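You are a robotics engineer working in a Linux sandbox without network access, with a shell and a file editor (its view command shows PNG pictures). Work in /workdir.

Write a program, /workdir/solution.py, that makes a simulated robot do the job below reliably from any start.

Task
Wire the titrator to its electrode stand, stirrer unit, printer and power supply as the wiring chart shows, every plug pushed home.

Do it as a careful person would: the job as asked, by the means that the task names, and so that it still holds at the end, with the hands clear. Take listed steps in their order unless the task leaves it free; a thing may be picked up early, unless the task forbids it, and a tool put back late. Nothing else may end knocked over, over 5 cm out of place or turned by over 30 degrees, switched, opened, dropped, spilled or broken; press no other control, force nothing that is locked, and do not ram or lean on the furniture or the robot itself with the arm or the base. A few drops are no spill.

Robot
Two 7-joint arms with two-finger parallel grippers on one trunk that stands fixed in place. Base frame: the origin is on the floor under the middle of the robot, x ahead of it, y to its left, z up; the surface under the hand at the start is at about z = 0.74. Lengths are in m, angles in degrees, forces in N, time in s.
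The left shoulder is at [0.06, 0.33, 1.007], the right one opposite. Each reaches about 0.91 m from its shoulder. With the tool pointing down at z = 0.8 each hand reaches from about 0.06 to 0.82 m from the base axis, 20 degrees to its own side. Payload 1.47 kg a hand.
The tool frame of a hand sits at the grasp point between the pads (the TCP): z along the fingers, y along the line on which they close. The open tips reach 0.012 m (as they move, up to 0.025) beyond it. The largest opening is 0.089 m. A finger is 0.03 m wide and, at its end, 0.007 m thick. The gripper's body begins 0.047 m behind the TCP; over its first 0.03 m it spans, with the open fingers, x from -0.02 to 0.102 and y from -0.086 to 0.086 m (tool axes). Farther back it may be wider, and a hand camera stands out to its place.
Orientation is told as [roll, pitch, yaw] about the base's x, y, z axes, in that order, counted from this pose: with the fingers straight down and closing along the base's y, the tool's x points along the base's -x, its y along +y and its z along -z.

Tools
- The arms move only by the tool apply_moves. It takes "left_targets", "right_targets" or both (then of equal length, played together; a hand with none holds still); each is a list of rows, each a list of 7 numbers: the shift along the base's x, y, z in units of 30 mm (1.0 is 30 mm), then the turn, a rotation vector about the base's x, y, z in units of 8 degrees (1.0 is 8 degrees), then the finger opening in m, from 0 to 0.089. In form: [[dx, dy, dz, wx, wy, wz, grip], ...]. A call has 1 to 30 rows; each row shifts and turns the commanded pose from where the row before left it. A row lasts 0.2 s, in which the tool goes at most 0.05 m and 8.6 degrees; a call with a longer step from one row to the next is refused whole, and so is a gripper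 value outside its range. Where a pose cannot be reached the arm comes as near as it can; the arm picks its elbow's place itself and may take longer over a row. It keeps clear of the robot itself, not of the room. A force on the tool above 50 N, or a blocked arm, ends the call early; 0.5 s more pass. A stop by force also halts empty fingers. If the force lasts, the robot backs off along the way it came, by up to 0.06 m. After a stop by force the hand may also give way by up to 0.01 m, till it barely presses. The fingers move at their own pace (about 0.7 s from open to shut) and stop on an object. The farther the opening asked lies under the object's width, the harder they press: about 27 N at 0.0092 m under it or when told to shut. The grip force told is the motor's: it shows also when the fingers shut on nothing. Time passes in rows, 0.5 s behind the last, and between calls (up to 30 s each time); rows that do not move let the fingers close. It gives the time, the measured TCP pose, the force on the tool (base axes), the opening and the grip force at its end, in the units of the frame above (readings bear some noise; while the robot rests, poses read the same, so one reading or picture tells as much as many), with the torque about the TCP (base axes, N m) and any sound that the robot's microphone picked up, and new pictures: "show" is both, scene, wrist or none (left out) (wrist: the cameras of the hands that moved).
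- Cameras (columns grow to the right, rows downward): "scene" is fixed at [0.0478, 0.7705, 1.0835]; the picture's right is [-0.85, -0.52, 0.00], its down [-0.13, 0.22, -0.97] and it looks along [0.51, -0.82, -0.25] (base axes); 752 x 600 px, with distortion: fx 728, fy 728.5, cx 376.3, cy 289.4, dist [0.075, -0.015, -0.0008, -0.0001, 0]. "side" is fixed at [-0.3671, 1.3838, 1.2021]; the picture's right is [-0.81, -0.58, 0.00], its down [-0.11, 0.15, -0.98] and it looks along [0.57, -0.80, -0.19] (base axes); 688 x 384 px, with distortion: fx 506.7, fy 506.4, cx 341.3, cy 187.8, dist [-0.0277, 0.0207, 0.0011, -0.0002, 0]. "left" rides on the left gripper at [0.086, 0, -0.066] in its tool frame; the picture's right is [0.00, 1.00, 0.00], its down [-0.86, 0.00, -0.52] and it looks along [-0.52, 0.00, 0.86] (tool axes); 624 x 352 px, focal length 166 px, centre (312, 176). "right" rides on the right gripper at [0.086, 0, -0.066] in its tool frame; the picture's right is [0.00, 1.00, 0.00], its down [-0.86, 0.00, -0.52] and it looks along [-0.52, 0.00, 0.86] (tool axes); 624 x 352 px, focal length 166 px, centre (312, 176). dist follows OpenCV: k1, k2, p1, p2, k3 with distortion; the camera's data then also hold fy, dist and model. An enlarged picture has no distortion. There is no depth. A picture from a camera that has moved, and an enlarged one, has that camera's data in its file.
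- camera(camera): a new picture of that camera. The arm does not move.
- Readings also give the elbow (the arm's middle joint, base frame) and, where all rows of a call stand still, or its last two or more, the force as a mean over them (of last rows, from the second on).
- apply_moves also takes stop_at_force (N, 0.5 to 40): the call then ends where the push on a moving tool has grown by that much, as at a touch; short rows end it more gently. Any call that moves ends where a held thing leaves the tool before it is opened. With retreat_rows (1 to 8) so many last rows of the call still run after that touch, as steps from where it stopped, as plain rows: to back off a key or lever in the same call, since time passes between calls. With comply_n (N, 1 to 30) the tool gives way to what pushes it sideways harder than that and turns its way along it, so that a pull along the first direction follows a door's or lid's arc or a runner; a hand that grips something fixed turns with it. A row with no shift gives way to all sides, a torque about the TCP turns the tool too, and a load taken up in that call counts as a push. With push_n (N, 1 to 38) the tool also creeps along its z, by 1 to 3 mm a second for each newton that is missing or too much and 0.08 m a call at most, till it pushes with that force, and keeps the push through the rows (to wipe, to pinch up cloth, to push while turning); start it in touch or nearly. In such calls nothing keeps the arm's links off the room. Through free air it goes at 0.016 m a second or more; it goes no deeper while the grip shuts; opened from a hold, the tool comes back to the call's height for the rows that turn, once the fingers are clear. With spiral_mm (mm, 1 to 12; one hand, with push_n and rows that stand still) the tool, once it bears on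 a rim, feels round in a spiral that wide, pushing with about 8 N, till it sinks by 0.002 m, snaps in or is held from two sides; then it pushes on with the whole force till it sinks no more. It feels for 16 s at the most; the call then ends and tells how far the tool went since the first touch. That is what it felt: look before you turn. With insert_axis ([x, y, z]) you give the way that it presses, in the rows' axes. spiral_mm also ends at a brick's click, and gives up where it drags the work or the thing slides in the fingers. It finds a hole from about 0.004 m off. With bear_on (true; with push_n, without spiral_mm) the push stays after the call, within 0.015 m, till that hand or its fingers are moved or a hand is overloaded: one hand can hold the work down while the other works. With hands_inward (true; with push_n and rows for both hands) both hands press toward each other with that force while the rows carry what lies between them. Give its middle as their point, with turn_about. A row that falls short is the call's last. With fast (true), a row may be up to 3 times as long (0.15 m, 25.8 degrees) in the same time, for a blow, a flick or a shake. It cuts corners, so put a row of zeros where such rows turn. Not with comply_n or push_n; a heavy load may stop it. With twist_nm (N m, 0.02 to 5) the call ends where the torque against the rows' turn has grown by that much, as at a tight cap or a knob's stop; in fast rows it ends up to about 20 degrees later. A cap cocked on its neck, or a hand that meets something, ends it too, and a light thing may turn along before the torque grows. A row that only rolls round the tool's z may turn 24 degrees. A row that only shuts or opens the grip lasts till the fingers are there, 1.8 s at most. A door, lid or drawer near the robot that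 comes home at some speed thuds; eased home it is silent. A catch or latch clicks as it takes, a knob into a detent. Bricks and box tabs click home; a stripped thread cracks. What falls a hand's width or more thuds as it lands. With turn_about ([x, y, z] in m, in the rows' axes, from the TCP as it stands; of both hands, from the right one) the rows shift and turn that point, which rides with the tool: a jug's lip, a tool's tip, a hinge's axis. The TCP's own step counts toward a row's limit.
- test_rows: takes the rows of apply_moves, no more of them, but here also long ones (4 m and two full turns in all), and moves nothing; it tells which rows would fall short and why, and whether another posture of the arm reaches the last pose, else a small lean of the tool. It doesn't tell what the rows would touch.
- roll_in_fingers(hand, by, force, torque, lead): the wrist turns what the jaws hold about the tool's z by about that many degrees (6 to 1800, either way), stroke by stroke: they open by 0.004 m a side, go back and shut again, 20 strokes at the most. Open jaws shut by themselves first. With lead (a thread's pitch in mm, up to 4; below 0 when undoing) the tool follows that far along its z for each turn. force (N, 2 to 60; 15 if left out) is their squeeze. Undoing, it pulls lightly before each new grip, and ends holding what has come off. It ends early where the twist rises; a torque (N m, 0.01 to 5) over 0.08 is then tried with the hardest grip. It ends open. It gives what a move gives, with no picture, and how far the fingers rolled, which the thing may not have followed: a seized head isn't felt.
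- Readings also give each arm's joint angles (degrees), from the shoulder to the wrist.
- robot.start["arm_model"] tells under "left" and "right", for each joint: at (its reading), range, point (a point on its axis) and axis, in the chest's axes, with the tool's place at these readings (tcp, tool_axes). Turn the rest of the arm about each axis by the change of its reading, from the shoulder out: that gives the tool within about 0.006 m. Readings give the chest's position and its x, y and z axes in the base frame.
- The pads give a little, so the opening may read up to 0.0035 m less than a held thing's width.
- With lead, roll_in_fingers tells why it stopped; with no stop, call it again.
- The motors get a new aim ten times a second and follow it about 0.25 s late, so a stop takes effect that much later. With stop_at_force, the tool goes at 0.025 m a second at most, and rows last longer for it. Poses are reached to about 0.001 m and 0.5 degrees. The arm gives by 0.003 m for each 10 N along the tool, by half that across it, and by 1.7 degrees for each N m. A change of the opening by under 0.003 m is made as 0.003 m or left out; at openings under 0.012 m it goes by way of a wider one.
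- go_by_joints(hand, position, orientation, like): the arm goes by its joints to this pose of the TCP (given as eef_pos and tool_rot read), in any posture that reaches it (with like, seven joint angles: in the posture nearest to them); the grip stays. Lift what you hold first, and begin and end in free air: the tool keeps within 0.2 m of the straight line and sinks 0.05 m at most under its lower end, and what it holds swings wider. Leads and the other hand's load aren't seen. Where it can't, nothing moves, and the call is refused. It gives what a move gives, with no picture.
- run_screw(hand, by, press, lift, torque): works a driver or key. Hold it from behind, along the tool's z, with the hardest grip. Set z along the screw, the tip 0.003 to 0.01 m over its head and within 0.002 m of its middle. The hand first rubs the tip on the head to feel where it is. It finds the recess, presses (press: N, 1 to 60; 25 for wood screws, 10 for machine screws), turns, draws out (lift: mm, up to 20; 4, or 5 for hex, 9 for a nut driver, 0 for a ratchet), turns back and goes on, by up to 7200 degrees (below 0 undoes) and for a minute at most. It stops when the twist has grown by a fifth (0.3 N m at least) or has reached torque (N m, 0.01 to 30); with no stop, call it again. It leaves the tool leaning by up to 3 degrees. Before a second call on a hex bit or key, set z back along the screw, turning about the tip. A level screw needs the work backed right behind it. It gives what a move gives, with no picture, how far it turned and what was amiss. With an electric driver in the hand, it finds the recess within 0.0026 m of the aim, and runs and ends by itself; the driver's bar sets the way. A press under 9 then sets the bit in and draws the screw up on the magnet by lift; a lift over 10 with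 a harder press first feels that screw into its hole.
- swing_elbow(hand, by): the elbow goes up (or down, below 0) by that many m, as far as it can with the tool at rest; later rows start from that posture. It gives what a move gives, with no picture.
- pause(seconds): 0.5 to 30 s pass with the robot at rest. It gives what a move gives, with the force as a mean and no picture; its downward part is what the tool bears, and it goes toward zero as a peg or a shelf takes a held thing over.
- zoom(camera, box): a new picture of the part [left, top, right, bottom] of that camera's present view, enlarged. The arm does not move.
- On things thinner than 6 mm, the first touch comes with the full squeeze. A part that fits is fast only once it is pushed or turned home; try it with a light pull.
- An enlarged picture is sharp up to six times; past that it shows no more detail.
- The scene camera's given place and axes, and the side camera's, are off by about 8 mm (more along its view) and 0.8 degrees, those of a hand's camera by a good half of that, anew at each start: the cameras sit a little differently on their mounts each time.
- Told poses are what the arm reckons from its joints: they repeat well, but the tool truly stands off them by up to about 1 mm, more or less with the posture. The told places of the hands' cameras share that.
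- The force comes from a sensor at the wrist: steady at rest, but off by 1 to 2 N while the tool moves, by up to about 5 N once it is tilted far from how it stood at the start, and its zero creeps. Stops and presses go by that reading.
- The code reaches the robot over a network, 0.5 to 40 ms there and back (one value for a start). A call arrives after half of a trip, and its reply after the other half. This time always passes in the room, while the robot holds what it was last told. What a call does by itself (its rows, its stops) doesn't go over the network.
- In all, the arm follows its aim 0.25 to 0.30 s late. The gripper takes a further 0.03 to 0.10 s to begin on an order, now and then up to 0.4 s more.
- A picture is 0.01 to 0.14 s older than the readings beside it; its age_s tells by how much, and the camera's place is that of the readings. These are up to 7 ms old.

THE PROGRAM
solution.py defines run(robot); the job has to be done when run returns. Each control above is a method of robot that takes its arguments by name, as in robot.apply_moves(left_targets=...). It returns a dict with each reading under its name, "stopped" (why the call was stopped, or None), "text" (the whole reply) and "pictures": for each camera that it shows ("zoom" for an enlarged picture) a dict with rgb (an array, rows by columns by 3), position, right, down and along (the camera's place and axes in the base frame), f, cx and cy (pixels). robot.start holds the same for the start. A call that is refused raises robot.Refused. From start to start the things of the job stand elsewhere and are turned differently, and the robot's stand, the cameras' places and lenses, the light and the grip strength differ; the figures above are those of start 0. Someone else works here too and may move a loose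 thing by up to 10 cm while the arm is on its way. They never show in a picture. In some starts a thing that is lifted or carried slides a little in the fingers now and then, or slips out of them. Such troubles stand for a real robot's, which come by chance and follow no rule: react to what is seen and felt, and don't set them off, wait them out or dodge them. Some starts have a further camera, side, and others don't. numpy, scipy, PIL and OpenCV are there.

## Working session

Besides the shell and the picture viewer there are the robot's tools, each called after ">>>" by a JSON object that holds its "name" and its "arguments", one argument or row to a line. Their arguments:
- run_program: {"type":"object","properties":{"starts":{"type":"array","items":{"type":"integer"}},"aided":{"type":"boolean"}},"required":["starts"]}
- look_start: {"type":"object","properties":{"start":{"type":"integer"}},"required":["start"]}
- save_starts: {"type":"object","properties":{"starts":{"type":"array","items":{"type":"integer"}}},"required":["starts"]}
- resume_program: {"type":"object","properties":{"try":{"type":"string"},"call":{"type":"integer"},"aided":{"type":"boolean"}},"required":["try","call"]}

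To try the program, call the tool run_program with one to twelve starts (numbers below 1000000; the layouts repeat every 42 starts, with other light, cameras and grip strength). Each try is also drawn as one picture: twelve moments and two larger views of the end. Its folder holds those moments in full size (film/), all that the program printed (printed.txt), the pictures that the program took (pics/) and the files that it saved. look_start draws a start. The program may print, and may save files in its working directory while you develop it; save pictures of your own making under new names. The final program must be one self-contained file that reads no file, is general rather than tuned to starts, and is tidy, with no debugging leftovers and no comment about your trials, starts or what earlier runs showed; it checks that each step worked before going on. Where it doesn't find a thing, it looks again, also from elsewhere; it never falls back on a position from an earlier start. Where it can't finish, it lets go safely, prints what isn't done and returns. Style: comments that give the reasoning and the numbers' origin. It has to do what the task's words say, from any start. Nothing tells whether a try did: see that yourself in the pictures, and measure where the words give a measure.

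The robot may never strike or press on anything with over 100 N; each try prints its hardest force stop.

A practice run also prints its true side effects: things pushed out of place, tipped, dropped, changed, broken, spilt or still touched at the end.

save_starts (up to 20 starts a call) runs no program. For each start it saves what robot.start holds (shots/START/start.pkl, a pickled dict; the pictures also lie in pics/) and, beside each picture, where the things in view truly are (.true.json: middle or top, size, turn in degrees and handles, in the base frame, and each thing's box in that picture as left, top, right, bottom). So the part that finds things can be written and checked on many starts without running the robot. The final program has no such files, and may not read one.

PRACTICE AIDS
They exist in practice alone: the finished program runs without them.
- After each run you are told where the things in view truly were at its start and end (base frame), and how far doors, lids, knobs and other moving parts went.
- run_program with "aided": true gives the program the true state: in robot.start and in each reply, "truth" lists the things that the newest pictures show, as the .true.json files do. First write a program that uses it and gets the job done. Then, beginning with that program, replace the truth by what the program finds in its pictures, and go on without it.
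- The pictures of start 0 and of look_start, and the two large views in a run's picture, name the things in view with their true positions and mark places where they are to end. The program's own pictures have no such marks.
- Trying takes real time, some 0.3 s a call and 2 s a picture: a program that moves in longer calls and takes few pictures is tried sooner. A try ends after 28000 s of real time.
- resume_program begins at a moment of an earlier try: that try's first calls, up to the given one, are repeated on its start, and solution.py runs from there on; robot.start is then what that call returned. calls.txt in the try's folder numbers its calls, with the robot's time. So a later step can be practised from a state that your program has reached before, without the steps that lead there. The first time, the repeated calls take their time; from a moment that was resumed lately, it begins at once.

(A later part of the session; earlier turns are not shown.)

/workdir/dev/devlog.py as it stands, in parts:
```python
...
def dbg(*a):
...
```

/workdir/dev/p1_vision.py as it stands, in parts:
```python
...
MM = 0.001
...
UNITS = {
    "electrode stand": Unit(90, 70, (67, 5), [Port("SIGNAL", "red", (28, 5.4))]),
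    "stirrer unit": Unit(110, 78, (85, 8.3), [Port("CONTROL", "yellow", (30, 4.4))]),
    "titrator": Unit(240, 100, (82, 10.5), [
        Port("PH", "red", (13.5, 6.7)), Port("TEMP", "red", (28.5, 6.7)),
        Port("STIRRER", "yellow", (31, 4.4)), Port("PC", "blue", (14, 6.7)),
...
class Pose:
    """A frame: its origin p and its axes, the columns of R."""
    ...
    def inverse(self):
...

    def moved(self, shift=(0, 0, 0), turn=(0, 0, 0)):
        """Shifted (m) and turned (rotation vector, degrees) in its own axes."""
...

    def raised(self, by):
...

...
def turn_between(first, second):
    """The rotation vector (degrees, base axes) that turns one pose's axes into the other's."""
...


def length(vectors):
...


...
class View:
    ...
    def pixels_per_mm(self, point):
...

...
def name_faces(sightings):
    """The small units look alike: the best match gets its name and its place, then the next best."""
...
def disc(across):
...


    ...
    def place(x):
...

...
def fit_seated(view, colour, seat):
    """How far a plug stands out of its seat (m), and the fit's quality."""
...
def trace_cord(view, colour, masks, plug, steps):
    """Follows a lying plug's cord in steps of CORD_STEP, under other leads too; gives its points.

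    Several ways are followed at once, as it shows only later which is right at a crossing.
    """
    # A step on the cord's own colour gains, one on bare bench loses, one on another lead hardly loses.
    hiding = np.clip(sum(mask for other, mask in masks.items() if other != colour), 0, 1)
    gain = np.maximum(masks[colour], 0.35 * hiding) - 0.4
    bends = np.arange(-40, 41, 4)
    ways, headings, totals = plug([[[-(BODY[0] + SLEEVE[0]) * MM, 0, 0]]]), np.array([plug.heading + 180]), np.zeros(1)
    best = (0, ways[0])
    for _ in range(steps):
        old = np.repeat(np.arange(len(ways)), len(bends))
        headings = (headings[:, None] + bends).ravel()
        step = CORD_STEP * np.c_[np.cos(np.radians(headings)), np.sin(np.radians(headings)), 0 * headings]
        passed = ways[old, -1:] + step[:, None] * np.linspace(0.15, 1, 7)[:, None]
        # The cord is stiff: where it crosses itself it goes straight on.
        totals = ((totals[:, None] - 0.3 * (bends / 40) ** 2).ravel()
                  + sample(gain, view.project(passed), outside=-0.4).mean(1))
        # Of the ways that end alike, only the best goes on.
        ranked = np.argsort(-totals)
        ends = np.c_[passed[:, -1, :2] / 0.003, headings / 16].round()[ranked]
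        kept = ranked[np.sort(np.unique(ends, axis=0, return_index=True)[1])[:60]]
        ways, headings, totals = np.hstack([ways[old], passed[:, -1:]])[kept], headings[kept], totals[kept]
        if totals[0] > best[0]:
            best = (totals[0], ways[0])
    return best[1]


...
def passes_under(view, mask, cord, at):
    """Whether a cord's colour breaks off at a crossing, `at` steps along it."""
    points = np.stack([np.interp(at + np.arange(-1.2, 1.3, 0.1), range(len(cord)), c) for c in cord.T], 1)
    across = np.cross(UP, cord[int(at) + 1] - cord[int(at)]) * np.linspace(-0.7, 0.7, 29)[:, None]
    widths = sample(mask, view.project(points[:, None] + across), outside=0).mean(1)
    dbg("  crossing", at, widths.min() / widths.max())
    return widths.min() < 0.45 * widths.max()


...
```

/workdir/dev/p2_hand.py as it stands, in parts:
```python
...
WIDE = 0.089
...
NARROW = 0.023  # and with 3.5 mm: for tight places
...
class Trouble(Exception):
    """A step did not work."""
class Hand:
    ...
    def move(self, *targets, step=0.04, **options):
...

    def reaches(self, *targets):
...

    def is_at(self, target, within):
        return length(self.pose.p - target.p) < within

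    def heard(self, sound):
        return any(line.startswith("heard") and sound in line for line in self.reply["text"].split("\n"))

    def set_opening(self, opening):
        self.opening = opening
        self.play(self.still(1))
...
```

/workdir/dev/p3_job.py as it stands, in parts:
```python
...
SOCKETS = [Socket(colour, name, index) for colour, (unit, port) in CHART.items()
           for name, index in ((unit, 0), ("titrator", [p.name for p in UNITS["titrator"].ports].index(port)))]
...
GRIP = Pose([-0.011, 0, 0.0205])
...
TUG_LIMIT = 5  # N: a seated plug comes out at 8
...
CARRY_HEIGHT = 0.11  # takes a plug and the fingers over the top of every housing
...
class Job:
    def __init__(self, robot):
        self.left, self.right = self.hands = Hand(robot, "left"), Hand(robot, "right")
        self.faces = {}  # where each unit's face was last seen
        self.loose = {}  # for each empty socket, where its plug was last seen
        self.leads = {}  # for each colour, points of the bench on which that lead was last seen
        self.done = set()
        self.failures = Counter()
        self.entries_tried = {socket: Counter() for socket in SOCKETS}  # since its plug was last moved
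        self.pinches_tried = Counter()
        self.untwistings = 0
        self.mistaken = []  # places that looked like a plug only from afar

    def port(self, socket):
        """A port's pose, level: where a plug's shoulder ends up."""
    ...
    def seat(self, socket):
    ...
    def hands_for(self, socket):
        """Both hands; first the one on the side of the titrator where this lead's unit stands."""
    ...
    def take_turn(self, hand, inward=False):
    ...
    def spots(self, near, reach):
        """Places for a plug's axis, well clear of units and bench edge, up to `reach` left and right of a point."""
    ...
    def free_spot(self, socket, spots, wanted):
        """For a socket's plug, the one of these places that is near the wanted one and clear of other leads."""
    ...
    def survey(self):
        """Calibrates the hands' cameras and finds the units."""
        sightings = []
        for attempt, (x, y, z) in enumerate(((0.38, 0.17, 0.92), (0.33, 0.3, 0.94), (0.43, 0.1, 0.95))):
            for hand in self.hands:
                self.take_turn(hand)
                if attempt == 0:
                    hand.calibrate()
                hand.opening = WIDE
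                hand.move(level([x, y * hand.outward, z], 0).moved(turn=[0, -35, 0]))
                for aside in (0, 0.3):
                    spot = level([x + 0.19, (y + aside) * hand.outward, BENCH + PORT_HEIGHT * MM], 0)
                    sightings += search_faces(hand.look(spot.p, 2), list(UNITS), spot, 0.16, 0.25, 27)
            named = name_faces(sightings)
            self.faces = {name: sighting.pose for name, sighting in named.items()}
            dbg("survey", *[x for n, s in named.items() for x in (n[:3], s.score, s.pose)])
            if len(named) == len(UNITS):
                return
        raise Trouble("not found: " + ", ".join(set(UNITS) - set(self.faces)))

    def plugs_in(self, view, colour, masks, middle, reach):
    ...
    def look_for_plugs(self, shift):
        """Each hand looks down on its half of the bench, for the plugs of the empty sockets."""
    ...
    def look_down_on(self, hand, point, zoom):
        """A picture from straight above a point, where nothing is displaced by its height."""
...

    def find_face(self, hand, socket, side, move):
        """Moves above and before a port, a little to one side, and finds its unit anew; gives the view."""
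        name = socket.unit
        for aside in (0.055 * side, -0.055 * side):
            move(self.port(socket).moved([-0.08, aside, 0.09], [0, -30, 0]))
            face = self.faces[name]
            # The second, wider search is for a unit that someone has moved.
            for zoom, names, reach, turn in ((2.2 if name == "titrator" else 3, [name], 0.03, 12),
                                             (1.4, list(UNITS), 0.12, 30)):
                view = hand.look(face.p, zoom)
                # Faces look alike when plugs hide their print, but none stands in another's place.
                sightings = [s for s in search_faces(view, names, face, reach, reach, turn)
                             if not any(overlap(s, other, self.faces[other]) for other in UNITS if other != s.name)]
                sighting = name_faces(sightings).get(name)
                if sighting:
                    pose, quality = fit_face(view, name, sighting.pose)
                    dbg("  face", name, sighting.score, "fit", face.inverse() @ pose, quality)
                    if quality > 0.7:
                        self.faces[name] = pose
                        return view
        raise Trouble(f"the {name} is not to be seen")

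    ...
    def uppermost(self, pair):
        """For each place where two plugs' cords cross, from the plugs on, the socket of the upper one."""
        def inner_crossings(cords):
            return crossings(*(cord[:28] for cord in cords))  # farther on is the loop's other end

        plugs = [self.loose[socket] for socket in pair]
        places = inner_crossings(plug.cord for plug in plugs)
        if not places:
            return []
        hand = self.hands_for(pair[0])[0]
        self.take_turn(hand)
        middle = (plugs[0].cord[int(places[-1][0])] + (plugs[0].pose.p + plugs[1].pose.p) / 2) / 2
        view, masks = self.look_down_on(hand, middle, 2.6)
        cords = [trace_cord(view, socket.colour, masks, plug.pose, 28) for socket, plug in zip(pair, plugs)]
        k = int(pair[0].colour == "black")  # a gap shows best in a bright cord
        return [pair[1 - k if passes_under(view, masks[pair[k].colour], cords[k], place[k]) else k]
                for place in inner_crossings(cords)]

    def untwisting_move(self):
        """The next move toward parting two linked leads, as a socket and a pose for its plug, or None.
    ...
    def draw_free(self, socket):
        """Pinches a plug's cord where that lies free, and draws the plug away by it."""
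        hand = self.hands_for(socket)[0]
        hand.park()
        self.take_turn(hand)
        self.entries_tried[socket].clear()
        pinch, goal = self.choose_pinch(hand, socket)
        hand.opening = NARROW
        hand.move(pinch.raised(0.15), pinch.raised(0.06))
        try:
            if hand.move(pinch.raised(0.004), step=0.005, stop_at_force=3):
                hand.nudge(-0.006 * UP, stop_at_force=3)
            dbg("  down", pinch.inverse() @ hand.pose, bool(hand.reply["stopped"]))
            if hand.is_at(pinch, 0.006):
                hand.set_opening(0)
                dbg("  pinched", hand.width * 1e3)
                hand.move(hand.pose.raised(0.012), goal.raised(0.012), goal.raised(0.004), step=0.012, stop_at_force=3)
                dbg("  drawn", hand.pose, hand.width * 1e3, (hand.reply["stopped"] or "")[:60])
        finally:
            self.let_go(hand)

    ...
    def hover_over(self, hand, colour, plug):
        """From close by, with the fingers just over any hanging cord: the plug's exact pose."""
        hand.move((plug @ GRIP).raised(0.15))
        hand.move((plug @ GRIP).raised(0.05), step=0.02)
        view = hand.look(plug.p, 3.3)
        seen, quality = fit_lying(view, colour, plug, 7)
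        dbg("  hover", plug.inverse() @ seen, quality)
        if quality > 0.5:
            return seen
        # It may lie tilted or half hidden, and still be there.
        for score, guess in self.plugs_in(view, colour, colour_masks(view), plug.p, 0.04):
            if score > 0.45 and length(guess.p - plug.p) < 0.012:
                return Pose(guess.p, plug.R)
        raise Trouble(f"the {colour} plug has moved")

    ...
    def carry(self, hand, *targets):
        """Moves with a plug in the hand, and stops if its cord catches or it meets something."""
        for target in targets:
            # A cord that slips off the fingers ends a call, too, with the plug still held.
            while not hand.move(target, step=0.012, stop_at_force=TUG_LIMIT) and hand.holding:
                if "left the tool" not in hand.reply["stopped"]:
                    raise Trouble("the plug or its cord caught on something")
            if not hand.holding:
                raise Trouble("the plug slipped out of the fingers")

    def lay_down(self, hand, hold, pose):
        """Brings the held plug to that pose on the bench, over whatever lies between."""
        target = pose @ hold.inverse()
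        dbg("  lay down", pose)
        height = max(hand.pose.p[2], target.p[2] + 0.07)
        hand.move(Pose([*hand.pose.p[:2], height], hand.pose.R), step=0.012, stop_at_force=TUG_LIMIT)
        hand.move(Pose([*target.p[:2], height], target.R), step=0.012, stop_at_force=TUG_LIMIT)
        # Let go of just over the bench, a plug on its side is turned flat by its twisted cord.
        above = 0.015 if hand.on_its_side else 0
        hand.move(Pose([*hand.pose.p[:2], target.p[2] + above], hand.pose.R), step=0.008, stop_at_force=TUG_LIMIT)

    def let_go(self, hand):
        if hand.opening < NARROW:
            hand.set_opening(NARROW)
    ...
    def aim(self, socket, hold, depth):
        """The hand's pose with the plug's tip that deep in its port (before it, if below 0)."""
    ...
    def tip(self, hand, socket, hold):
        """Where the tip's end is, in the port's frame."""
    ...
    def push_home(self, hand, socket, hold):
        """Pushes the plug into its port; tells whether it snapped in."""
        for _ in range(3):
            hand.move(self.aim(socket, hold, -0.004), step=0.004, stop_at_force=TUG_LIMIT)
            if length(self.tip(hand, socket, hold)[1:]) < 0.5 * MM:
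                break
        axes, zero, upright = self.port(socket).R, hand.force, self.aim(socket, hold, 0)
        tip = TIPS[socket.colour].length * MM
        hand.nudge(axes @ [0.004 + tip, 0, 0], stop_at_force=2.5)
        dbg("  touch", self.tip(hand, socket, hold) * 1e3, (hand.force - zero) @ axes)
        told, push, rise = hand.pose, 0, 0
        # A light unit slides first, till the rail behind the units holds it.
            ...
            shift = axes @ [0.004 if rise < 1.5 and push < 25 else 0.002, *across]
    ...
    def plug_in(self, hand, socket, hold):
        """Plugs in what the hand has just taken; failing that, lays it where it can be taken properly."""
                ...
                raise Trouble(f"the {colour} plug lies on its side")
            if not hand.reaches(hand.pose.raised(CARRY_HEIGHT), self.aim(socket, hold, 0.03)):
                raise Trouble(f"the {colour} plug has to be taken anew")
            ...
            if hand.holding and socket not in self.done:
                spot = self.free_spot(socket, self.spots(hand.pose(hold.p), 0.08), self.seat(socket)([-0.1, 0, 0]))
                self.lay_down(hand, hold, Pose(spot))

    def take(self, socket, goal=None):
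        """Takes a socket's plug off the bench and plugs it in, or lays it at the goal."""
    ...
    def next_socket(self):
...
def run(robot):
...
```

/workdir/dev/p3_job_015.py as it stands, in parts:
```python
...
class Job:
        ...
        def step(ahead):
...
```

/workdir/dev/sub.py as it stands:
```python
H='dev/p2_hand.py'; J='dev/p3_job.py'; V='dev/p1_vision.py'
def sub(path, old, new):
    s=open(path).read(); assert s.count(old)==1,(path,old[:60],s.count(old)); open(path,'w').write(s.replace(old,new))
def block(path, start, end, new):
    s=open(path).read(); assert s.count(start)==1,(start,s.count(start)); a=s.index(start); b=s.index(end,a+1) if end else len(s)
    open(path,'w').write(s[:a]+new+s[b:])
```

View /workdir/v/m1.png

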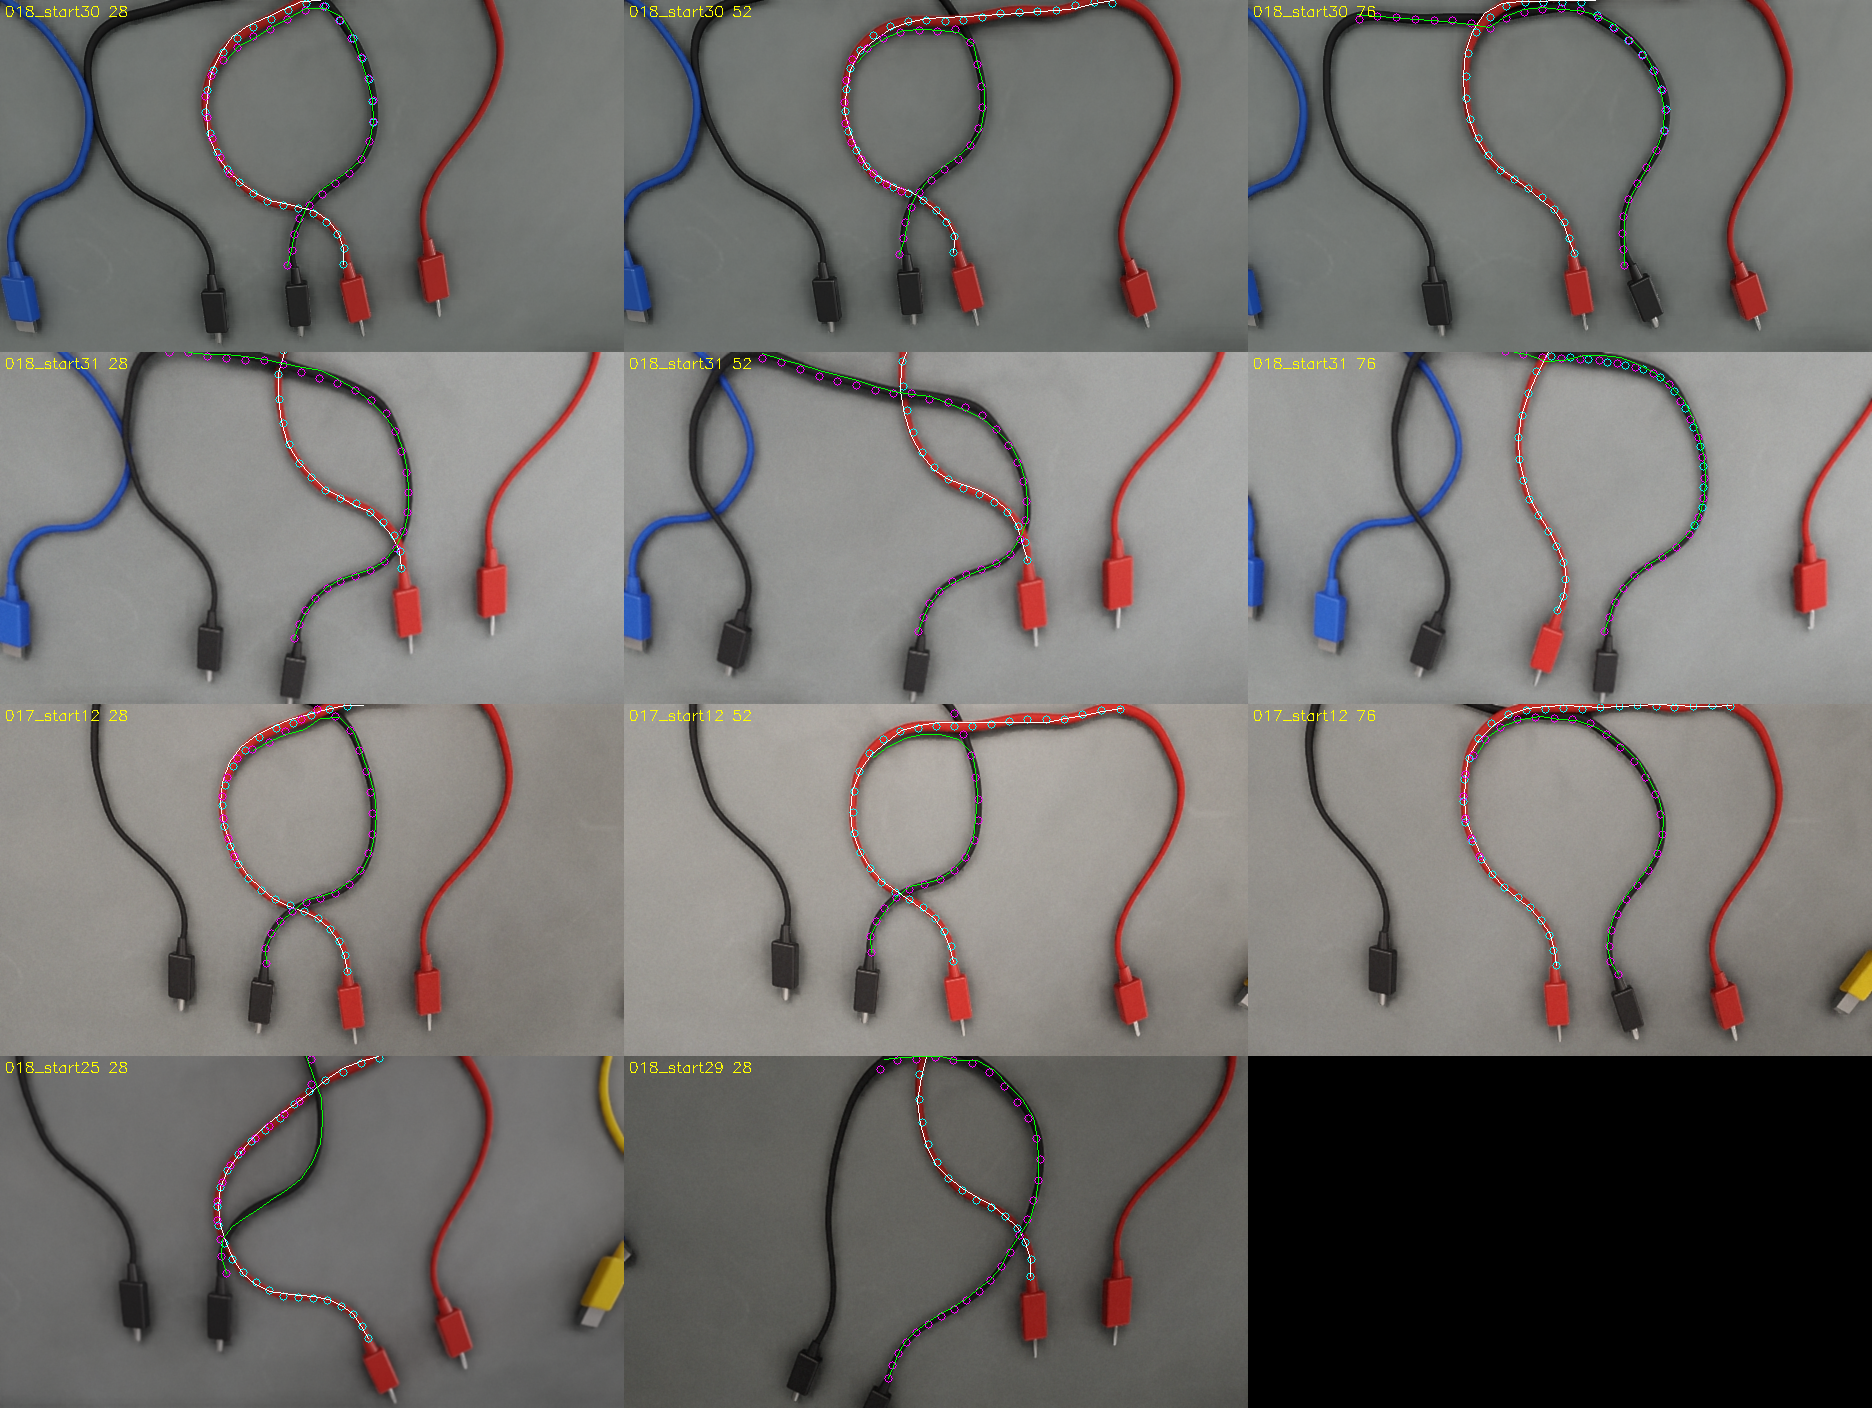

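```bash
cd /workdir; PYTHONPATH=dev python3 - <<'E'
from sub import *
sub(V,'''    # A step on the cord's own colour gains, one on bare bench loses, one on another lead hardly loses.
    hiding = np.clip(sum(mask for other, mask in masks.items() if other != colour), 0, 1)
    gain = np.maximum(masks[colour], 0.35 * hiding) - 0.4
''','''    own, hiding = masks[colour], np.clip(sum(mask for other, mask in masks.items() if other != colour), 0, 1)
    if colour == "black":  # the shadow for 3 mm beside another cord is as dark
        own = own * (1 - 0.65 * cv2.dilate(hiding, disc(7 * view.pixels_per_mm(plug.p))))
    # A step on the cord's own colour gains, one on bare bench loses, one on another lead hardly loses.
    gain = np.maximum(own, 0.35 * hiding) - 0.4
''')
sub(V,'''    dbg("  crossing", at, widths.min() / widths.max())''','''    dbg("  crossing", at, widths.min() / (widths.max() + 1e-6))''')
sub(J,'''        middle = (plugs[0].cord[int(places[-1][0])] + (plugs[0].pose.p + plugs[1].pose.p) / 2) / 2
        view, masks = self.look_down_on(hand, middle, 2.6)
''','''        # The picture reaches 0.09 m toward the robot from its aim, and 0.14 m away.
        nearest = min((plugs[0].cord[int(place[0])] for place in places), key=lambda point: point[0])
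        view, masks = self.look_down_on(hand, 0.7 * nearest + 0.15 * (plugs[0].pose.p + plugs[1].pose.p), 2.3)
''')

# arrival checks
sub(H,'''    def is_at(self, target, within):
        return length(self.pose.p - target.p) < within
''','''    def is_at(self, target, within):
        return length(self.pose.p - target.p) < within and length(turn_between(self.pose, target)) < 4

    def check_at(self, target):
        """Rows that fall short of their pose end without a stop, so arrival has to be checked."""
        if not self.is_at(target, 0.008):
            raise Trouble(f"the {self.side} arm does not get where it has to")
''')
sub(J,'''        hand.move(pinch.raised(0.15), pinch.raised(0.06))
        try:
''','''        hand.move(pinch.raised(0.15))
        hand.check_at(pinch.raised(0.15))
        hand.move(pinch.raised(0.06))
        try:
''')
sub(J,'''        hand.move((plug @ GRIP).raised(0.15))
''','''        hand.move((plug @ GRIP).raised(0.15))
        hand.check_at((plug @ GRIP).raised(0.15))
''')
sub(J,'''                raise Trouble("the plug slipped out of the fingers")
''','''                raise Trouble("the plug slipped out of the fingers")
            hand.check_at(target)
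''')
sub(J,'''            if length(self.tip(hand, socket, hold)[1:]) < 0.5 * MM:
                break
''','''            if length(self.tip(hand, socket, hold)[1:]) < 0.5 * MM:
                break
        if not hand.is_at(self.aim(socket, hold, -0.004), 0.0025):
            return False
''')
sub(J,'''    def find_face(self, hand, socket, side, move):
        """Moves above and before a port, a little to one side, and finds its unit anew; gives the view."""
        name = socket.unit
        for aside in (0.055 * side, -0.055 * side):
            move(self.port(socket).moved([-0.08, aside, 0.09], [0, -30, 0]))
''','''    def viewpoint(self, socket, side):
        """The hand's pose for a look at a port: above and before it, and to its left if `side` is 1."""
        return self.port(socket).moved([-0.08, 0.055 * side, 0.09], [0, -30, 0])

    def find_face(self, hand, socket, side, move):
        """Finds a socket's unit anew, from that side or else the other; gives the view."""
        name = socket.unit
        for pose in (self.viewpoint(socket, side), self.viewpoint(socket, -side)):
            move(pose)
''')
sub(J,'''            if not hand.reaches(hand.pose.raised(CARRY_HEIGHT), self.aim(socket, hold, 0.03)):''',
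'''            if not hand.reaches(hand.pose.raised(CARRY_HEIGHT), self.viewpoint(socket, side),
                                self.aim(socket, hold, -0.025), self.aim(socket, hold, 0.03)):''')
sub(J,'''                spot = self.free_spot(socket, self.spots(hand.pose(hold.p), 0.08), self.seat(socket)([-0.1, 0, 0]))
                self.lay_down(hand, hold, Pose(spot))
''','''                # The nearer its other end, the less the stiff cord swings the plug round; so nearer each time.
                wanted = self.seat(socket)([-0.1, 0.04 * side * min(self.failures[socket] + 1, 3), 0])
                self.lay_down(hand, hold, Pose(self.free_spot(socket, self.spots(hand.pose(hold.p), 0.08), wanted)))
''')
sub(J,'''step=0.008, stop_at_force=TUG_LIMIT)

    def let_go''','''step=0.008, stop_at_force=TUG_LIMIT)
        hand.set_opening(0.036)  # swung round by its cord, the plug wedges in less than its diagonal

    def let_go''')
E
sed -n '/def inspect/,$p' dev/p3_job.py | head -60; cat dev/x2.py; cat dev/x3.py
```

```text
    def inspect(self, socket):
        """Looks whether a socket's plug is home; if it stands part way out, plugs it in anew."""
        hand = self.hands_for(socket)[0]
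        self.take_turn(hand)
        self.done.discard(socket)
        gaps = []
        for side in (0.5, -0.5, 1):
            hand.opening = WIDE
            view = self.find_face(hand, socket, side, hand.move)
            out, quality = fit_seated(view, socket.colour, self.seat(socket))
            dbg("  inspect", socket, out * 1e3, quality)
            # Seated plugs measure up to 1.5 mm out; short of the catch, one stands 4 mm out at least.
            if quality > 0.4 and out < 2.7 * MM:
                self.done.add(socket)
                return
            gaps += [out] * (quality > 0.3)
        if len(gaps) >= 2:
            grip = self.seat(socket).moved([-np.median(gaps), 0, 0]) @ GRIP
            hand.opening = NARROW
            try:
                hand.move(grip.moved([-0.02, 0, 0.07]), grip.raised(0.04), step=0.02)
                if hand.move(grip, step=0.005, stop_at_force=3):
                    hand.set_opening(0)
                    hand.move(grip.moved([-0.03, 0, 0]), step=0.004)
                    self.plug_in(hand, socket, GRIP.inverse())
            finally:
                self.let_go(hand)

    def work(self):
        self.survey()
        shifts = itertools.cycle([(-0.03, 0.12), (0.04, -0.06), (-0.06, 0.04)])
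        shift = (0, 0)
        for _ in range(36):  # a round for each of the eight plugs, and plenty for mishaps
            self.look_for_plugs(shift)
            shift, socket = (0, 0), None
            try:
                if self.loose:
                    socket, goal = self.untwisting_move() or (self.next_socket(), None)
                    self.take(socket, goal)
                if not self.loose or len(self.done) == len(SOCKETS):
                    shift = next(shifts)
                    for socket in sorted(SOCKETS, key=lambda s: (self.hands_for(s)[0].side, self.port(s).p[1])):
                        self.inspect(socket)
                    if len(self.done) == len(SOCKETS):
                        return
            except Trouble as trouble:
                dbg("TROUBLE", trouble)
                self.failures[socket] += 1


def run(robot):
    job = Job(robot)
    try:
        job.work()
    except (Trouble, robot.Refused) as trouble:
        print("Stopped:", trouble)
    for hand in job.hands:
        hand.park()
    for socket in SOCKETS:
        if socket not in job.done:

_survey = Job.survey
def survey(self):
    _survey(self)
    for socket in sorted(SOCKETS, key=lambda s: (self.hands_for(s)[0].side, self.port(s).p[1])):
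        self.inspect(socket)
Job.survey = survey

def _cross(a, b):
    out = []
    for i in range(len(a) - 1):
        for j in range(len(b) - 1):
            d, e, w = (a[i + 1] - a[i])[:2], (b[j + 1] - b[j])[:2], (b[j] - a[i])[:2]
            det = d[0] * e[1] - d[1] * e[0]
            if abs(det) < 1e-12: continue
            s, t = (w[0] * e[1] - w[1] * e[0]) / det, (w[0] * d[1] - w[1] * d[0]) / det
            if 0 <= s < 1 and 0 <= t < 1: out.append(a[i] + s * (a[i + 1] - a[i]))
    return out
def work(self):
    self.survey()
    self.look_for_plugs((0, 0))
    _pk.dump({tuple(s): (l.pose.p, l.pose.R, l.cord) for s, l in self.loose.items()}, open('loose.pkl', 'wb'))
    for a, b in itertools.combinations([s for s in self.loose if s.unit == 'titrator'], 2):
        X = _cross(self.loose[a].cord, self.loose[b].cord)
        dbg('CROSS', a, b, *[x * 1e3 for x in X])
        if X and self.hands_for(a) != self.hands_for(b):
            hand = self.left if X[0][1] > 0 else self.right
            self.take_turn(hand)
            self.look_down_on(hand, np.mean(X[:2], 0), 3.2)
            for x in X[:2]:
                self.look_down_on(hand, x, 6)
    self.done = set(SOCKETS)
Job.work = work
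```

```bash
cd /workdir; PYTHONPATH=dev python3 - <<'E'
from sub import *
block(J,"    def inspect(self, socket):","def run(robot):",'''    def reseat(self, hand, socket, out):
        """Pulls out a plug that stands so far out of its seat, and plugs it in anew: only the snap is proof."""
        self.reseated.add(socket)
        grip = self.seat(socket).moved([-out, 0, 0]) @ GRIP
        hand.opening = NARROW
        hand.move(grip.moved([-0.02, 0, 0.07]))
        hand.check_at(grip.moved([-0.02, 0, 0.07]))
        try:
            if hand.move(grip.raised(0.04), grip, step=0.005, stop_at_force=3):
                hand.set_opening(0)
                hand.move(grip.moved([-0.03, 0, 0]), step=0.004, stop_at_force=20)
                dbg("  pulled", hand.width * 1e3, grip.inverse() @ hand.pose, hand.heard("pop"))
                self.plug_in(hand, socket, GRIP.inverse())
        finally:
            self.let_go(hand)

    def inspect(self, socket):
        """Tells whether a socket's plug is seen to be home; one that stands part way out is put right."""
        hand = self.hands_for(socket)[0]
        self.take_turn(hand)
        self.done.discard(socket)
        # Flush plugs measure up to 0.5 mm out, those short of their catch 3.5 mm and more.
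        # Between lie those that a tug at the cord has set askew: they get one more try.
        limit = 2.7 * MM if socket in self.reseated else 1.2 * MM
        gaps = []
        for side in (0.5, -0.5, 1):
            hand.opening = WIDE
            view = self.find_face(hand, socket, side, hand.move)
            out, quality = fit_seated(view, socket.colour, self.seat(socket))
            dbg("  inspect", socket, out * 1e3, quality)
            if quality > 0.4 and out < limit:
                self.done.add(socket)
                return True
            if quality > 0.3:
                gaps.append(out)
        if len(gaps) >= 2:
            self.reseat(hand, socket, np.median(gaps))
        return False

    def work(self):
        self.survey()
        shifts = itertools.cycle([(-0.03, 0.12), (0.04, -0.06), (-0.06, 0.04)])
        shift = (0, 0)
        for _ in range(36):  # a round for each of the eight plugs, and plenty for mishaps
            self.look_for_plugs(shift)
            shift, socket = (0, 0), None
            try:
                if self.loose:
                    socket, goal = self.untwisting_move() or (self.next_socket(), None)
                    self.take(socket, goal)
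                if not self.loose or len(self.done) == len(SOCKETS):
                    shift = next(shifts)  # a plug that is missing is looked for from elsewhere
                    in_turn = sorted(SOCKETS, key=lambda s: (self.hands_for(s)[0].side, self.port(s).p[1]))
                    if all([self.inspect(s) for s in in_turn]):
                        return
            except Trouble as trouble:
                dbg("TROUBLE", trouble)
                self.failures[socket] += 1


''')
sub(J,"        self.untwistings = 0\n","        self.untwistings = 0\n        self.reseated = set()\n")
E
cat > dev/x4.py <<'E'

_survey = Job.survey
def survey(self):
    _survey(self)
    self.done = set(SOCKETS)
Job.survey = survey
E
cat dev/p1_vision.py dev/p2_hand.py dev/p3_job.py dev/x4.py dev/devlog.py > solution.py; python3 -c "import solution"; tail -22 runs/018_start31/calls.txt | cut -c1-100; tail -18 runs/017_start18/calls.txt | head -4 | cut -c1-100
```

```text
404 735.0 s apply_moves
405 736.7 s apply_moves
406 738.3 s apply_moves
407 739.8 s apply_moves
408 741.8 s apply_moves
409 742.7 s apply_moves
410 745.2 s apply_moves
411 746.2 s apply_moves
412 747.7 s apply_moves
413 747.7 s zoom
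414 749.2 s apply_moves
415 749.2 s zoom
416 750.8 s apply_moves
417 750.8 s zoom
418 752.3 s apply_moves
419 752.3 s zoom
420 755.2 s apply_moves
421 756.2 s go_by_joints
422 758.5 s apply_moves
423 758.5 s zoom
424 760.9 s apply_moves
425 760.9 s zoom
319 566.3 s zoom
320 568.6 s apply_moves
321 568.6 s zoom
322 570.3 s apply_moves
```

>>> {"name": "resume_program", "arguments": {
  "try": "018_start31",
  "call": 412,
  "aided": true
}}

```text
start 31: the program ran to its end; ended at 1904 s after 634 calls; force stops 0; side effects: none; picture: runs/019_start31/film.png
truly, at the start (base frame, m): red lead middle [0.273, 0.067, 0.743]; red plug middle [0.373, 0.118, 0.746], turned -77.0 degrees; red plug middle [0.386, 0.064, 0.747], turned -77.0 degrees; yellow lead middle [0.234, 0.38, 0.739]; yellow plug middle [0.345, 0.373, 0.746], turned -108.0 degrees; yellow plug middle [0.327, 0.32, 0.746], turned -108.0 degrees; blue lead middle [0.282, -0.195, 0.742]; blue plug middle [0.391, -0.207, 0.746], turned -108.0 degrees; blue plug middle [0.368, -0.257, 0.746], turned -112.0 degrees; black lead middle [0.314, -0.025, 0.744]; black plug middle [0.428, -0.015, 0.746], turned -100.0 degrees; black plug middle [0.408, -0.073, 0.746], turned -100.0 degrees; stirrer unit middle [0.588, 0.255, 0.779], turned -90.0 degrees; titrator middle [0.573, 0.05, 0.821], turned -91.0 degrees; printer middle [0.548, -0.143, 0.787], turned -89.0 degrees; electrode stand middle [0.582, 0.377, 0.85], turned -86.0 degrees
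truly, at the end (base frame, m): red lead middle [0.386, 0.256, 0.758]; red plug middle [0.499, 0.37, 0.785], turned -85.0 degrees; red plug middle [0.492, 0.147, 0.785], turned -92.0 degrees; yellow lead middle [0.387, 0.165, 0.761]; yellow plug middle [0.504, 0.255, 0.785], turned -90.0 degrees; yellow plug middle [0.49, 0.071, 0.785], turned -91.0 degrees; blue lead middle [0.364, -0.078, 0.756]; blue plug middle [0.486, -0.005, 0.785], turned -91.0 degrees; blue plug middle [0.461, -0.146, 0.784], turned -86.0 degrees; black lead middle [0.387, -0.167, 0.757]; black plug middle [0.485, -0.043, 0.785], turned -91.0 degrees; black plug middle [0.495, -0.281, 0.785], turned -88.0 degrees; electrode stand middle [0.582, 0.377, 0.85], turned -85.0 degrees
Not done: the yellow lead is not plugged into the stirrer unit.
```

>>> {"name": "resume_program", "arguments": {
  "try": "017_start18",
  "call": 318,
  "aided": true
}}

```text
start 18: the program ran to its end; ended at 1738 s after 634 calls; force stops 0; side effects: none; picture: runs/020_start18/film.png
truly, at the start (base frame, m): red lead middle [0.348, 0.011, 0.742]; red plug middle [0.417, 0.095, 0.746], turned -53.0 degrees; red plug middle [0.449, 0.059, 0.746], turned -55.0 degrees; yellow lead middle [0.333, 0.328, 0.742]; yellow plug middle [0.415, 0.404, 0.746], turned -62.0 degrees; yellow plug middle [0.441, 0.354, 0.746], turned -62.0 degrees; blue lead middle [0.314, -0.314, 0.742]; blue plug middle [0.399, -0.243, 0.746], turned -65.0 degrees; blue plug middle [0.422, -0.294, 0.746], turned -65.0 degrees; black lead middle [0.363, -0.162, 0.742]; black plug middle [0.443, -0.096, 0.746], turned -63.0 degrees; black plug middle [0.476, -0.139, 0.746], turned -67.0 degrees; stirrer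 unit middle [0.6, 0.253, 0.779], turned -89.0 degrees; electrode stand middle [0.612, 0.373, 0.85], turned -92.0 degrees; titrator middle [0.607, 0.051, 0.821], turned -85.0 degrees; printer middle [0.628, -0.152, 0.787], turned -92.0 degrees
truly, at the end (base frame, m): red lead middle [0.414, 0.261, 0.758]; red plug middle [0.529, 0.376, 0.785], turned -92.0 degrees; red plug middle [0.515, 0.139, 0.785], turned -86.0 degrees; yellow lead middle [0.409, 0.158, 0.757]; yellow plug middle [0.516, 0.252, 0.785], turned -90.0 degrees; yellow plug middle [0.522, 0.063, 0.785], turned -85.0 degrees; blue lead middle [0.426, -0.083, 0.757]; blue plug middle [0.527, -0.013, 0.785], turned -85.0 degrees; blue plug middle [0.542, -0.149, 0.785], turned -92.0 degrees; black lead middle [0.438, -0.17, 0.755]; black plug middle [0.53, -0.051, 0.785], turned -84.0 degrees; black plug middle [0.552, -0.28, 0.783], turned -90.0 degrees; electrode stand middle [0.612, 0.373, 0.85], turned -92.0 degrees
Not done: the yellow lead is not plugged into the stirrer unit.
```

```bash
cd /workdir; grep -v "plugs\|push \[\|wound False" runs/019_start31/dbg.txt | head -24 | cut -c1-220; grep -v "plugs\|push \[\|wound False" runs/020_start18/dbg.txt | head -16 | cut -c1-220
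```

```text
[8] left calibrated 0.89 [-0.4 3.5 12.6|-0.0 0.0 -0.3]
[18] right calibrated 0.76 [-1.4 -0.2 1.3|-0.6 -0.3 0.3]
[21] survey ele 0.67 [518.0 373.1 786.0|0.0 0.0 0.0] tit 0.66 [510.6 51.1 786.0|0.0 0.0 -3.0] pri 0.64 [482.5 -145.2 786.0|0.0 0.0 3.0] pow 0.62 [513.6 -280.0 786.0|0.0 0.0 3.0] sti 0.54 [886.6 644.4 786.0|0.0 0.0 -24.0]
[28] face titrator 0.66 fit [-8.9 1.6 3.8|-0.0 -0.0 1.5] 1.00
[28] inspect yel>tit -1.00 1.00
[30] face titrator 0.67 fit [-0.1 2.9 -0.0|0.0 0.0 0.1] 0.99
[30] inspect red>tit -1.52 1.00
[32] face electrode stand 0.69 fit [-4.9 0.3 2.2|0.0 0.1 3.9] 1.00
[32] inspect red>ele -0.60 1.00
[38] TROUBLE the stirrer unit is not to be seen
[45] face titrator 0.64 fit [0.3 -3.2 0.5|-0.1 -0.2 -0.0] 1.00
[45] inspect yel>tit -1.13 1.00
[47] face titrator 0.66 fit [0.4 3.0 -0.4|0.1 0.2 -0.0] 0.97
[47] inspect red>tit -1.35 1.00
[49] face electrode stand 0.71 fit [0.0 0.1 0.2|-0.0 -0.0 -0.0] 1.00
[49] inspect red>ele -0.71 1.00
[55] TROUBLE the stirrer unit is not to be seen
[62] face titrator 0.68 fit [-0.6 -2.6 0.4|0.0 0.1 0.1] 1.00
[62] inspect yel>tit -1.22 1.00
[64] face titrator 0.66 fit [0.7 2.7 -0.6|-0.1 -0.1 -0.2] 0.97
[64] inspect red>tit -1.18 1.00
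[66] face electrode stand 0.70 fit [-0.1 -0.1 -0.1|0.0 0.1 0.0] 1.00
[66] inspect red>ele -0.89 0.98
[72] TROUBLE the stirrer unit is not to be seen
[8] left calibrated 0.93 [-1.2 2.9 4.9|-0.4 -0.3 -0.3]
[18] right calibrated 0.89 [3.6 2.8 8.3|-0.0 -0.3 0.1]
[21] survey pri 0.78 [559.9 -150.1 786.0|0.0 0.0 -3.0] ele 0.68 [545.5 373.4 786.0|0.0 0.0 -3.0] tit 0.68 [538.6 41.0 786.0|0.0 0.0 6.0] pow 0.66 [569.0 -279.4 786.0|0.0 0.0 0.0] sti 0.53 [927.3 640.0 786.0|0.0 0.0 -24.0
[28] face titrator 0.69 fit [-2.9 3.9 3.8|-0.1 -0.1 -1.1] 1.00
[28] inspect yel>tit -0.97 1.00
[30] face titrator 0.71 fit [0.5 2.8 0.6|-0.0 0.0 -0.1] 1.00
[30] inspect red>tit -0.74 1.00
[32] face electrode stand 0.70 fit [-2.0 3.0 2.4|0.0 0.1 1.1] 1.00
[32] inspect red>ele -0.57 1.00
[38] TROUBLE the stirrer unit is not to be seen
[45] face titrator 0.73 fit [-0.3 -2.3 -0.2|0.0 -0.0 0.0] 1.00
[45] inspect yel>tit -0.91 1.00
[47] face titrator 0.72 fit [-0.2 4.0 -0.6|0.1 0.1 0.3] 1.00
[47] inspect red>tit -1.11 1.00
[49] face electrode stand 0.74 fit [-0.4 0.5 0.6|-0.1 -0.1 0.3] 1.00
[49] inspect red>ele -0.62 1.00
```

```bash
cd /workdir; python3 - <<'E'
import glob,re,collections
D=collections.defaultdict(list);X=[]
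for f in sorted(glob.glob('runs/01[4578]_start*/dbg.txt')):
    L=[l for l in open(f) if ' survey ' in l]
    if len(L)>1: print(f,len(L))
    m=re.findall(r'(\w\w\w) ([\d.]+) \[([\d.]+)',L[-1])
    for n,s,x in m: D[n].append(float(s))
    xs=[float(x) for n,s,x in m]; X.append(round(max(xs)-min(xs)))
for k,v in D.items(): print(k,sorted(v)[:8])
print(sorted(X)[-6:])
print(sorted(float(q) for f in glob.glob('runs/01[4578]_start*/dbg.txt') for q in re.findall(r'calibrated (\S+)',open(f).read()))[:10])
E
PYTHONPATH=dev python3 - <<'E'
from sub import *
sub(J,'''            named = name_faces(sightings)
''','''            # The units stand in a row; what matches far behind it is something else.
            row = max(sightings, key=lambda s: s.score).pose.p[0] if sightings else 0
            named = name_faces([s for s in sightings if abs(s.pose.p[0] - row) < 0.16])
''')
sub(J,'''            if len(named) == len(UNITS):
                return
        raise Trouble("not found: " + ", ".join(set(UNITS) - set(self.faces)))
''','''            # A face in plain view scores 0.65 and more, a chance match up to 0.55.
            if sum(sighting.score > 0.6 for sighting in named.values()) == len(UNITS):
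                break
        if len(self.faces) < len(UNITS):
            raise Trouble("not found: " + ", ".join(set(UNITS) - set(self.faces)))
''')
block(J,"    def work(self):","def run(robot):",'''    def attempt(self, step, socket, *more):
        """Does a step for a socket; where that fails, a later round starts afresh."""
        try:
            return step(socket, *more)
        except Trouble as trouble:
            dbg("TROUBLE", trouble)
            self.failures[socket] += 1
            return False

    def work(self):
        self.survey()
        shifts = itertools.cycle([(-0.03, 0.12), (0.04, -0.06), (-0.06, 0.04)])
        shift = (0, 0)
        for _ in range(36):  # a round for each of the eight plugs, and plenty for mishaps
            self.look_for_plugs(shift)
            shift = (0, 0)
            if self.loose:
                self.attempt(self.take, *(self.untwisting_move() or [self.next_socket()]))
            if not self.loose or len(self.done) == len(SOCKETS):
                shift = next(shifts)  # a plug that is missing is looked for from elsewhere
                in_turn = sorted(SOCKETS, key=lambda s: (self.hands_for(s)[0].side, self.port(s).p[1]))
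                if all([self.attempt(self.inspect, socket) for socket in in_turn]):
                    return


''')
sub(J,"for attempt, (x, y, z) in enumerate","for look, (x, y, z) in enumerate")
sub(J,"if attempt == 0:","if look == 0:")
E
cat dev/p1_vision.py dev/p2_hand.py dev/p3_job.py dev/x4.py dev/devlog.py | sed 's/for _ in range(36)/for _ in range(4)/' > solution.py; python3 -c "import solution"
```

```text
sti [0.81, 0.83, 0.84, 0.84, 0.84, 0.84, 0.84, 0.84]
pri [0.78, 0.78, 0.8, 0.81, 0.82, 0.82, 0.82, 0.82]
tit [0.74, 0.75, 0.77, 0.79, 0.81, 0.82, 0.82, 0.82]
pow [0.63, 0.76, 0.77, 0.77, 0.78, 0.78, 0.78, 0.78]
ele [0.63, 0.66, 0.67, 0.68, 0.68, 0.69, 0.7, 0.7]
[39, 42, 44, 44, 46, 48]
[0.77, 0.78, 0.79, 0.8, 0.8, 0.8, 0.8, 0.82, 0.82, 0.82]
```

>>> {"name": "resume_program", "arguments": {
  "try": "018_start31",
  "call": 412,
  "aided": true
}}

```text
start 31: the program ran to its end; ended at 939 s after 42 calls; force stops 0; side effects: none; picture: runs/021_start31/film.png
truly, at the start (base frame, m): red lead middle [0.273, 0.067, 0.743]; red plug middle [0.373, 0.118, 0.746], turned -77.0 degrees; red plug middle [0.386, 0.064, 0.747], turned -77.0 degrees; yellow lead middle [0.234, 0.38, 0.739]; yellow plug middle [0.345, 0.373, 0.746], turned -108.0 degrees; yellow plug middle [0.327, 0.32, 0.746], turned -108.0 degrees; blue lead middle [0.282, -0.195, 0.742]; blue plug middle [0.391, -0.207, 0.746], turned -108.0 degrees; blue plug middle [0.368, -0.257, 0.746], turned -112.0 degrees; black lead middle [0.314, -0.025, 0.744]; black plug middle [0.428, -0.015, 0.746], turned -100.0 degrees; black plug middle [0.408, -0.073, 0.746], turned -100.0 degrees; stirrer unit middle [0.588, 0.255, 0.779], turned -90.0 degrees; titrator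 middle [0.573, 0.05, 0.821], turned -91.0 degrees; printer middle [0.548, -0.143, 0.787], turned -89.0 degrees; electrode stand middle [0.582, 0.377, 0.85], turned -86.0 degrees
truly, at the end (base frame, m): red lead middle [0.386, 0.257, 0.758]; red plug middle [0.499, 0.371, 0.785], turned -86.0 degrees; red plug middle [0.492, 0.147, 0.785], turned -92.0 degrees; yellow lead middle [0.387, 0.165, 0.761]; yellow plug middle [0.504, 0.255, 0.785], turned -90.0 degrees; yellow plug middle [0.49, 0.071, 0.785], turned -92.0 degrees; blue lead middle [0.364, -0.078, 0.756]; blue plug middle [0.486, -0.005, 0.785], turned -91.0 degrees; blue plug middle [0.461, -0.146, 0.784], turned -86.0 degrees; black lead middle [0.387, -0.167, 0.757]; black plug middle [0.485, -0.043, 0.785], turned -91.0 degrees; black plug middle [0.495, -0.281, 0.785], turned -88.0 degrees; electrode stand middle [0.582, 0.377, 0.85], turned -86.0 degrees
Stopped: not found: titrator
Not done: the red lead is not plugged into the electrode stand.
Not done: the red lead is not plugged into the titrator.
Not done: the yellow lead is not plugged into the stirrer unit.
Not done: the yellow lead is not plugged into the titrator.
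Not done: the blue lead is not plugged into the printer.
Not done: the blue lead is not plugged into the titrator.
Not done: the black lead is not plugged into the power supply.
Not done: the black lead is not plugged into the titrator.
```

>>> {"name": "resume_program", "arguments": {
  "try": "017_start18",
  "call": 318,
  "aided": true
}}

```text
start 18: the program ran to its end; ended at 910 s after 122 calls; force stops 0; side effects: none; picture: runs/022_start18/film.png
truly, at the start (base frame, m): red lead middle [0.348, 0.011, 0.742]; red plug middle [0.417, 0.095, 0.746], turned -53.0 degrees; red plug middle [0.449, 0.059, 0.746], turned -55.0 degrees; yellow lead middle [0.333, 0.328, 0.742]; yellow plug middle [0.415, 0.404, 0.746], turned -62.0 degrees; yellow plug middle [0.441, 0.354, 0.746], turned -62.0 degrees; blue lead middle [0.314, -0.314, 0.742]; blue plug middle [0.399, -0.243, 0.746], turned -65.0 degrees; blue plug middle [0.422, -0.294, 0.746], turned -65.0 degrees; black lead middle [0.363, -0.162, 0.742]; black plug middle [0.443, -0.096, 0.746], turned -63.0 degrees; black plug middle [0.476, -0.139, 0.746], turned -67.0 degrees; stirrer unit middle [0.6, 0.253, 0.779], turned -89.0 degrees; electrode stand middle [0.612, 0.373, 0.85], turned -92.0 degrees; titrator middle [0.607, 0.051, 0.821], turned -85.0 degrees; printer middle [0.628, -0.152, 0.787], turned -92.0 degrees
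truly, at the end (base frame, m): red lead middle [0.414, 0.261, 0.759]; red plug middle [0.528, 0.376, 0.785], turned -92.0 degrees; red plug middle [0.515, 0.139, 0.785], turned -86.0 degrees; yellow lead middle [0.409, 0.158, 0.757]; yellow plug middle [0.516, 0.252, 0.785], turned -90.0 degrees; yellow plug middle [0.522, 0.063, 0.785], turned -85.0 degrees; blue lead middle [0.427, -0.085, 0.757]; blue plug middle [0.527, -0.013, 0.785], turned -85.0 degrees; blue plug middle [0.542, -0.149, 0.785], turned -92.0 degrees; black lead middle [0.438, -0.168, 0.755]; black plug middle [0.53, -0.051, 0.785], turned -84.0 degrees; black plug middle [0.553, -0.28, 0.784], turned -90.0 degrees; electrode stand middle [0.612, 0.373, 0.85], turned -92.0 degrees
```

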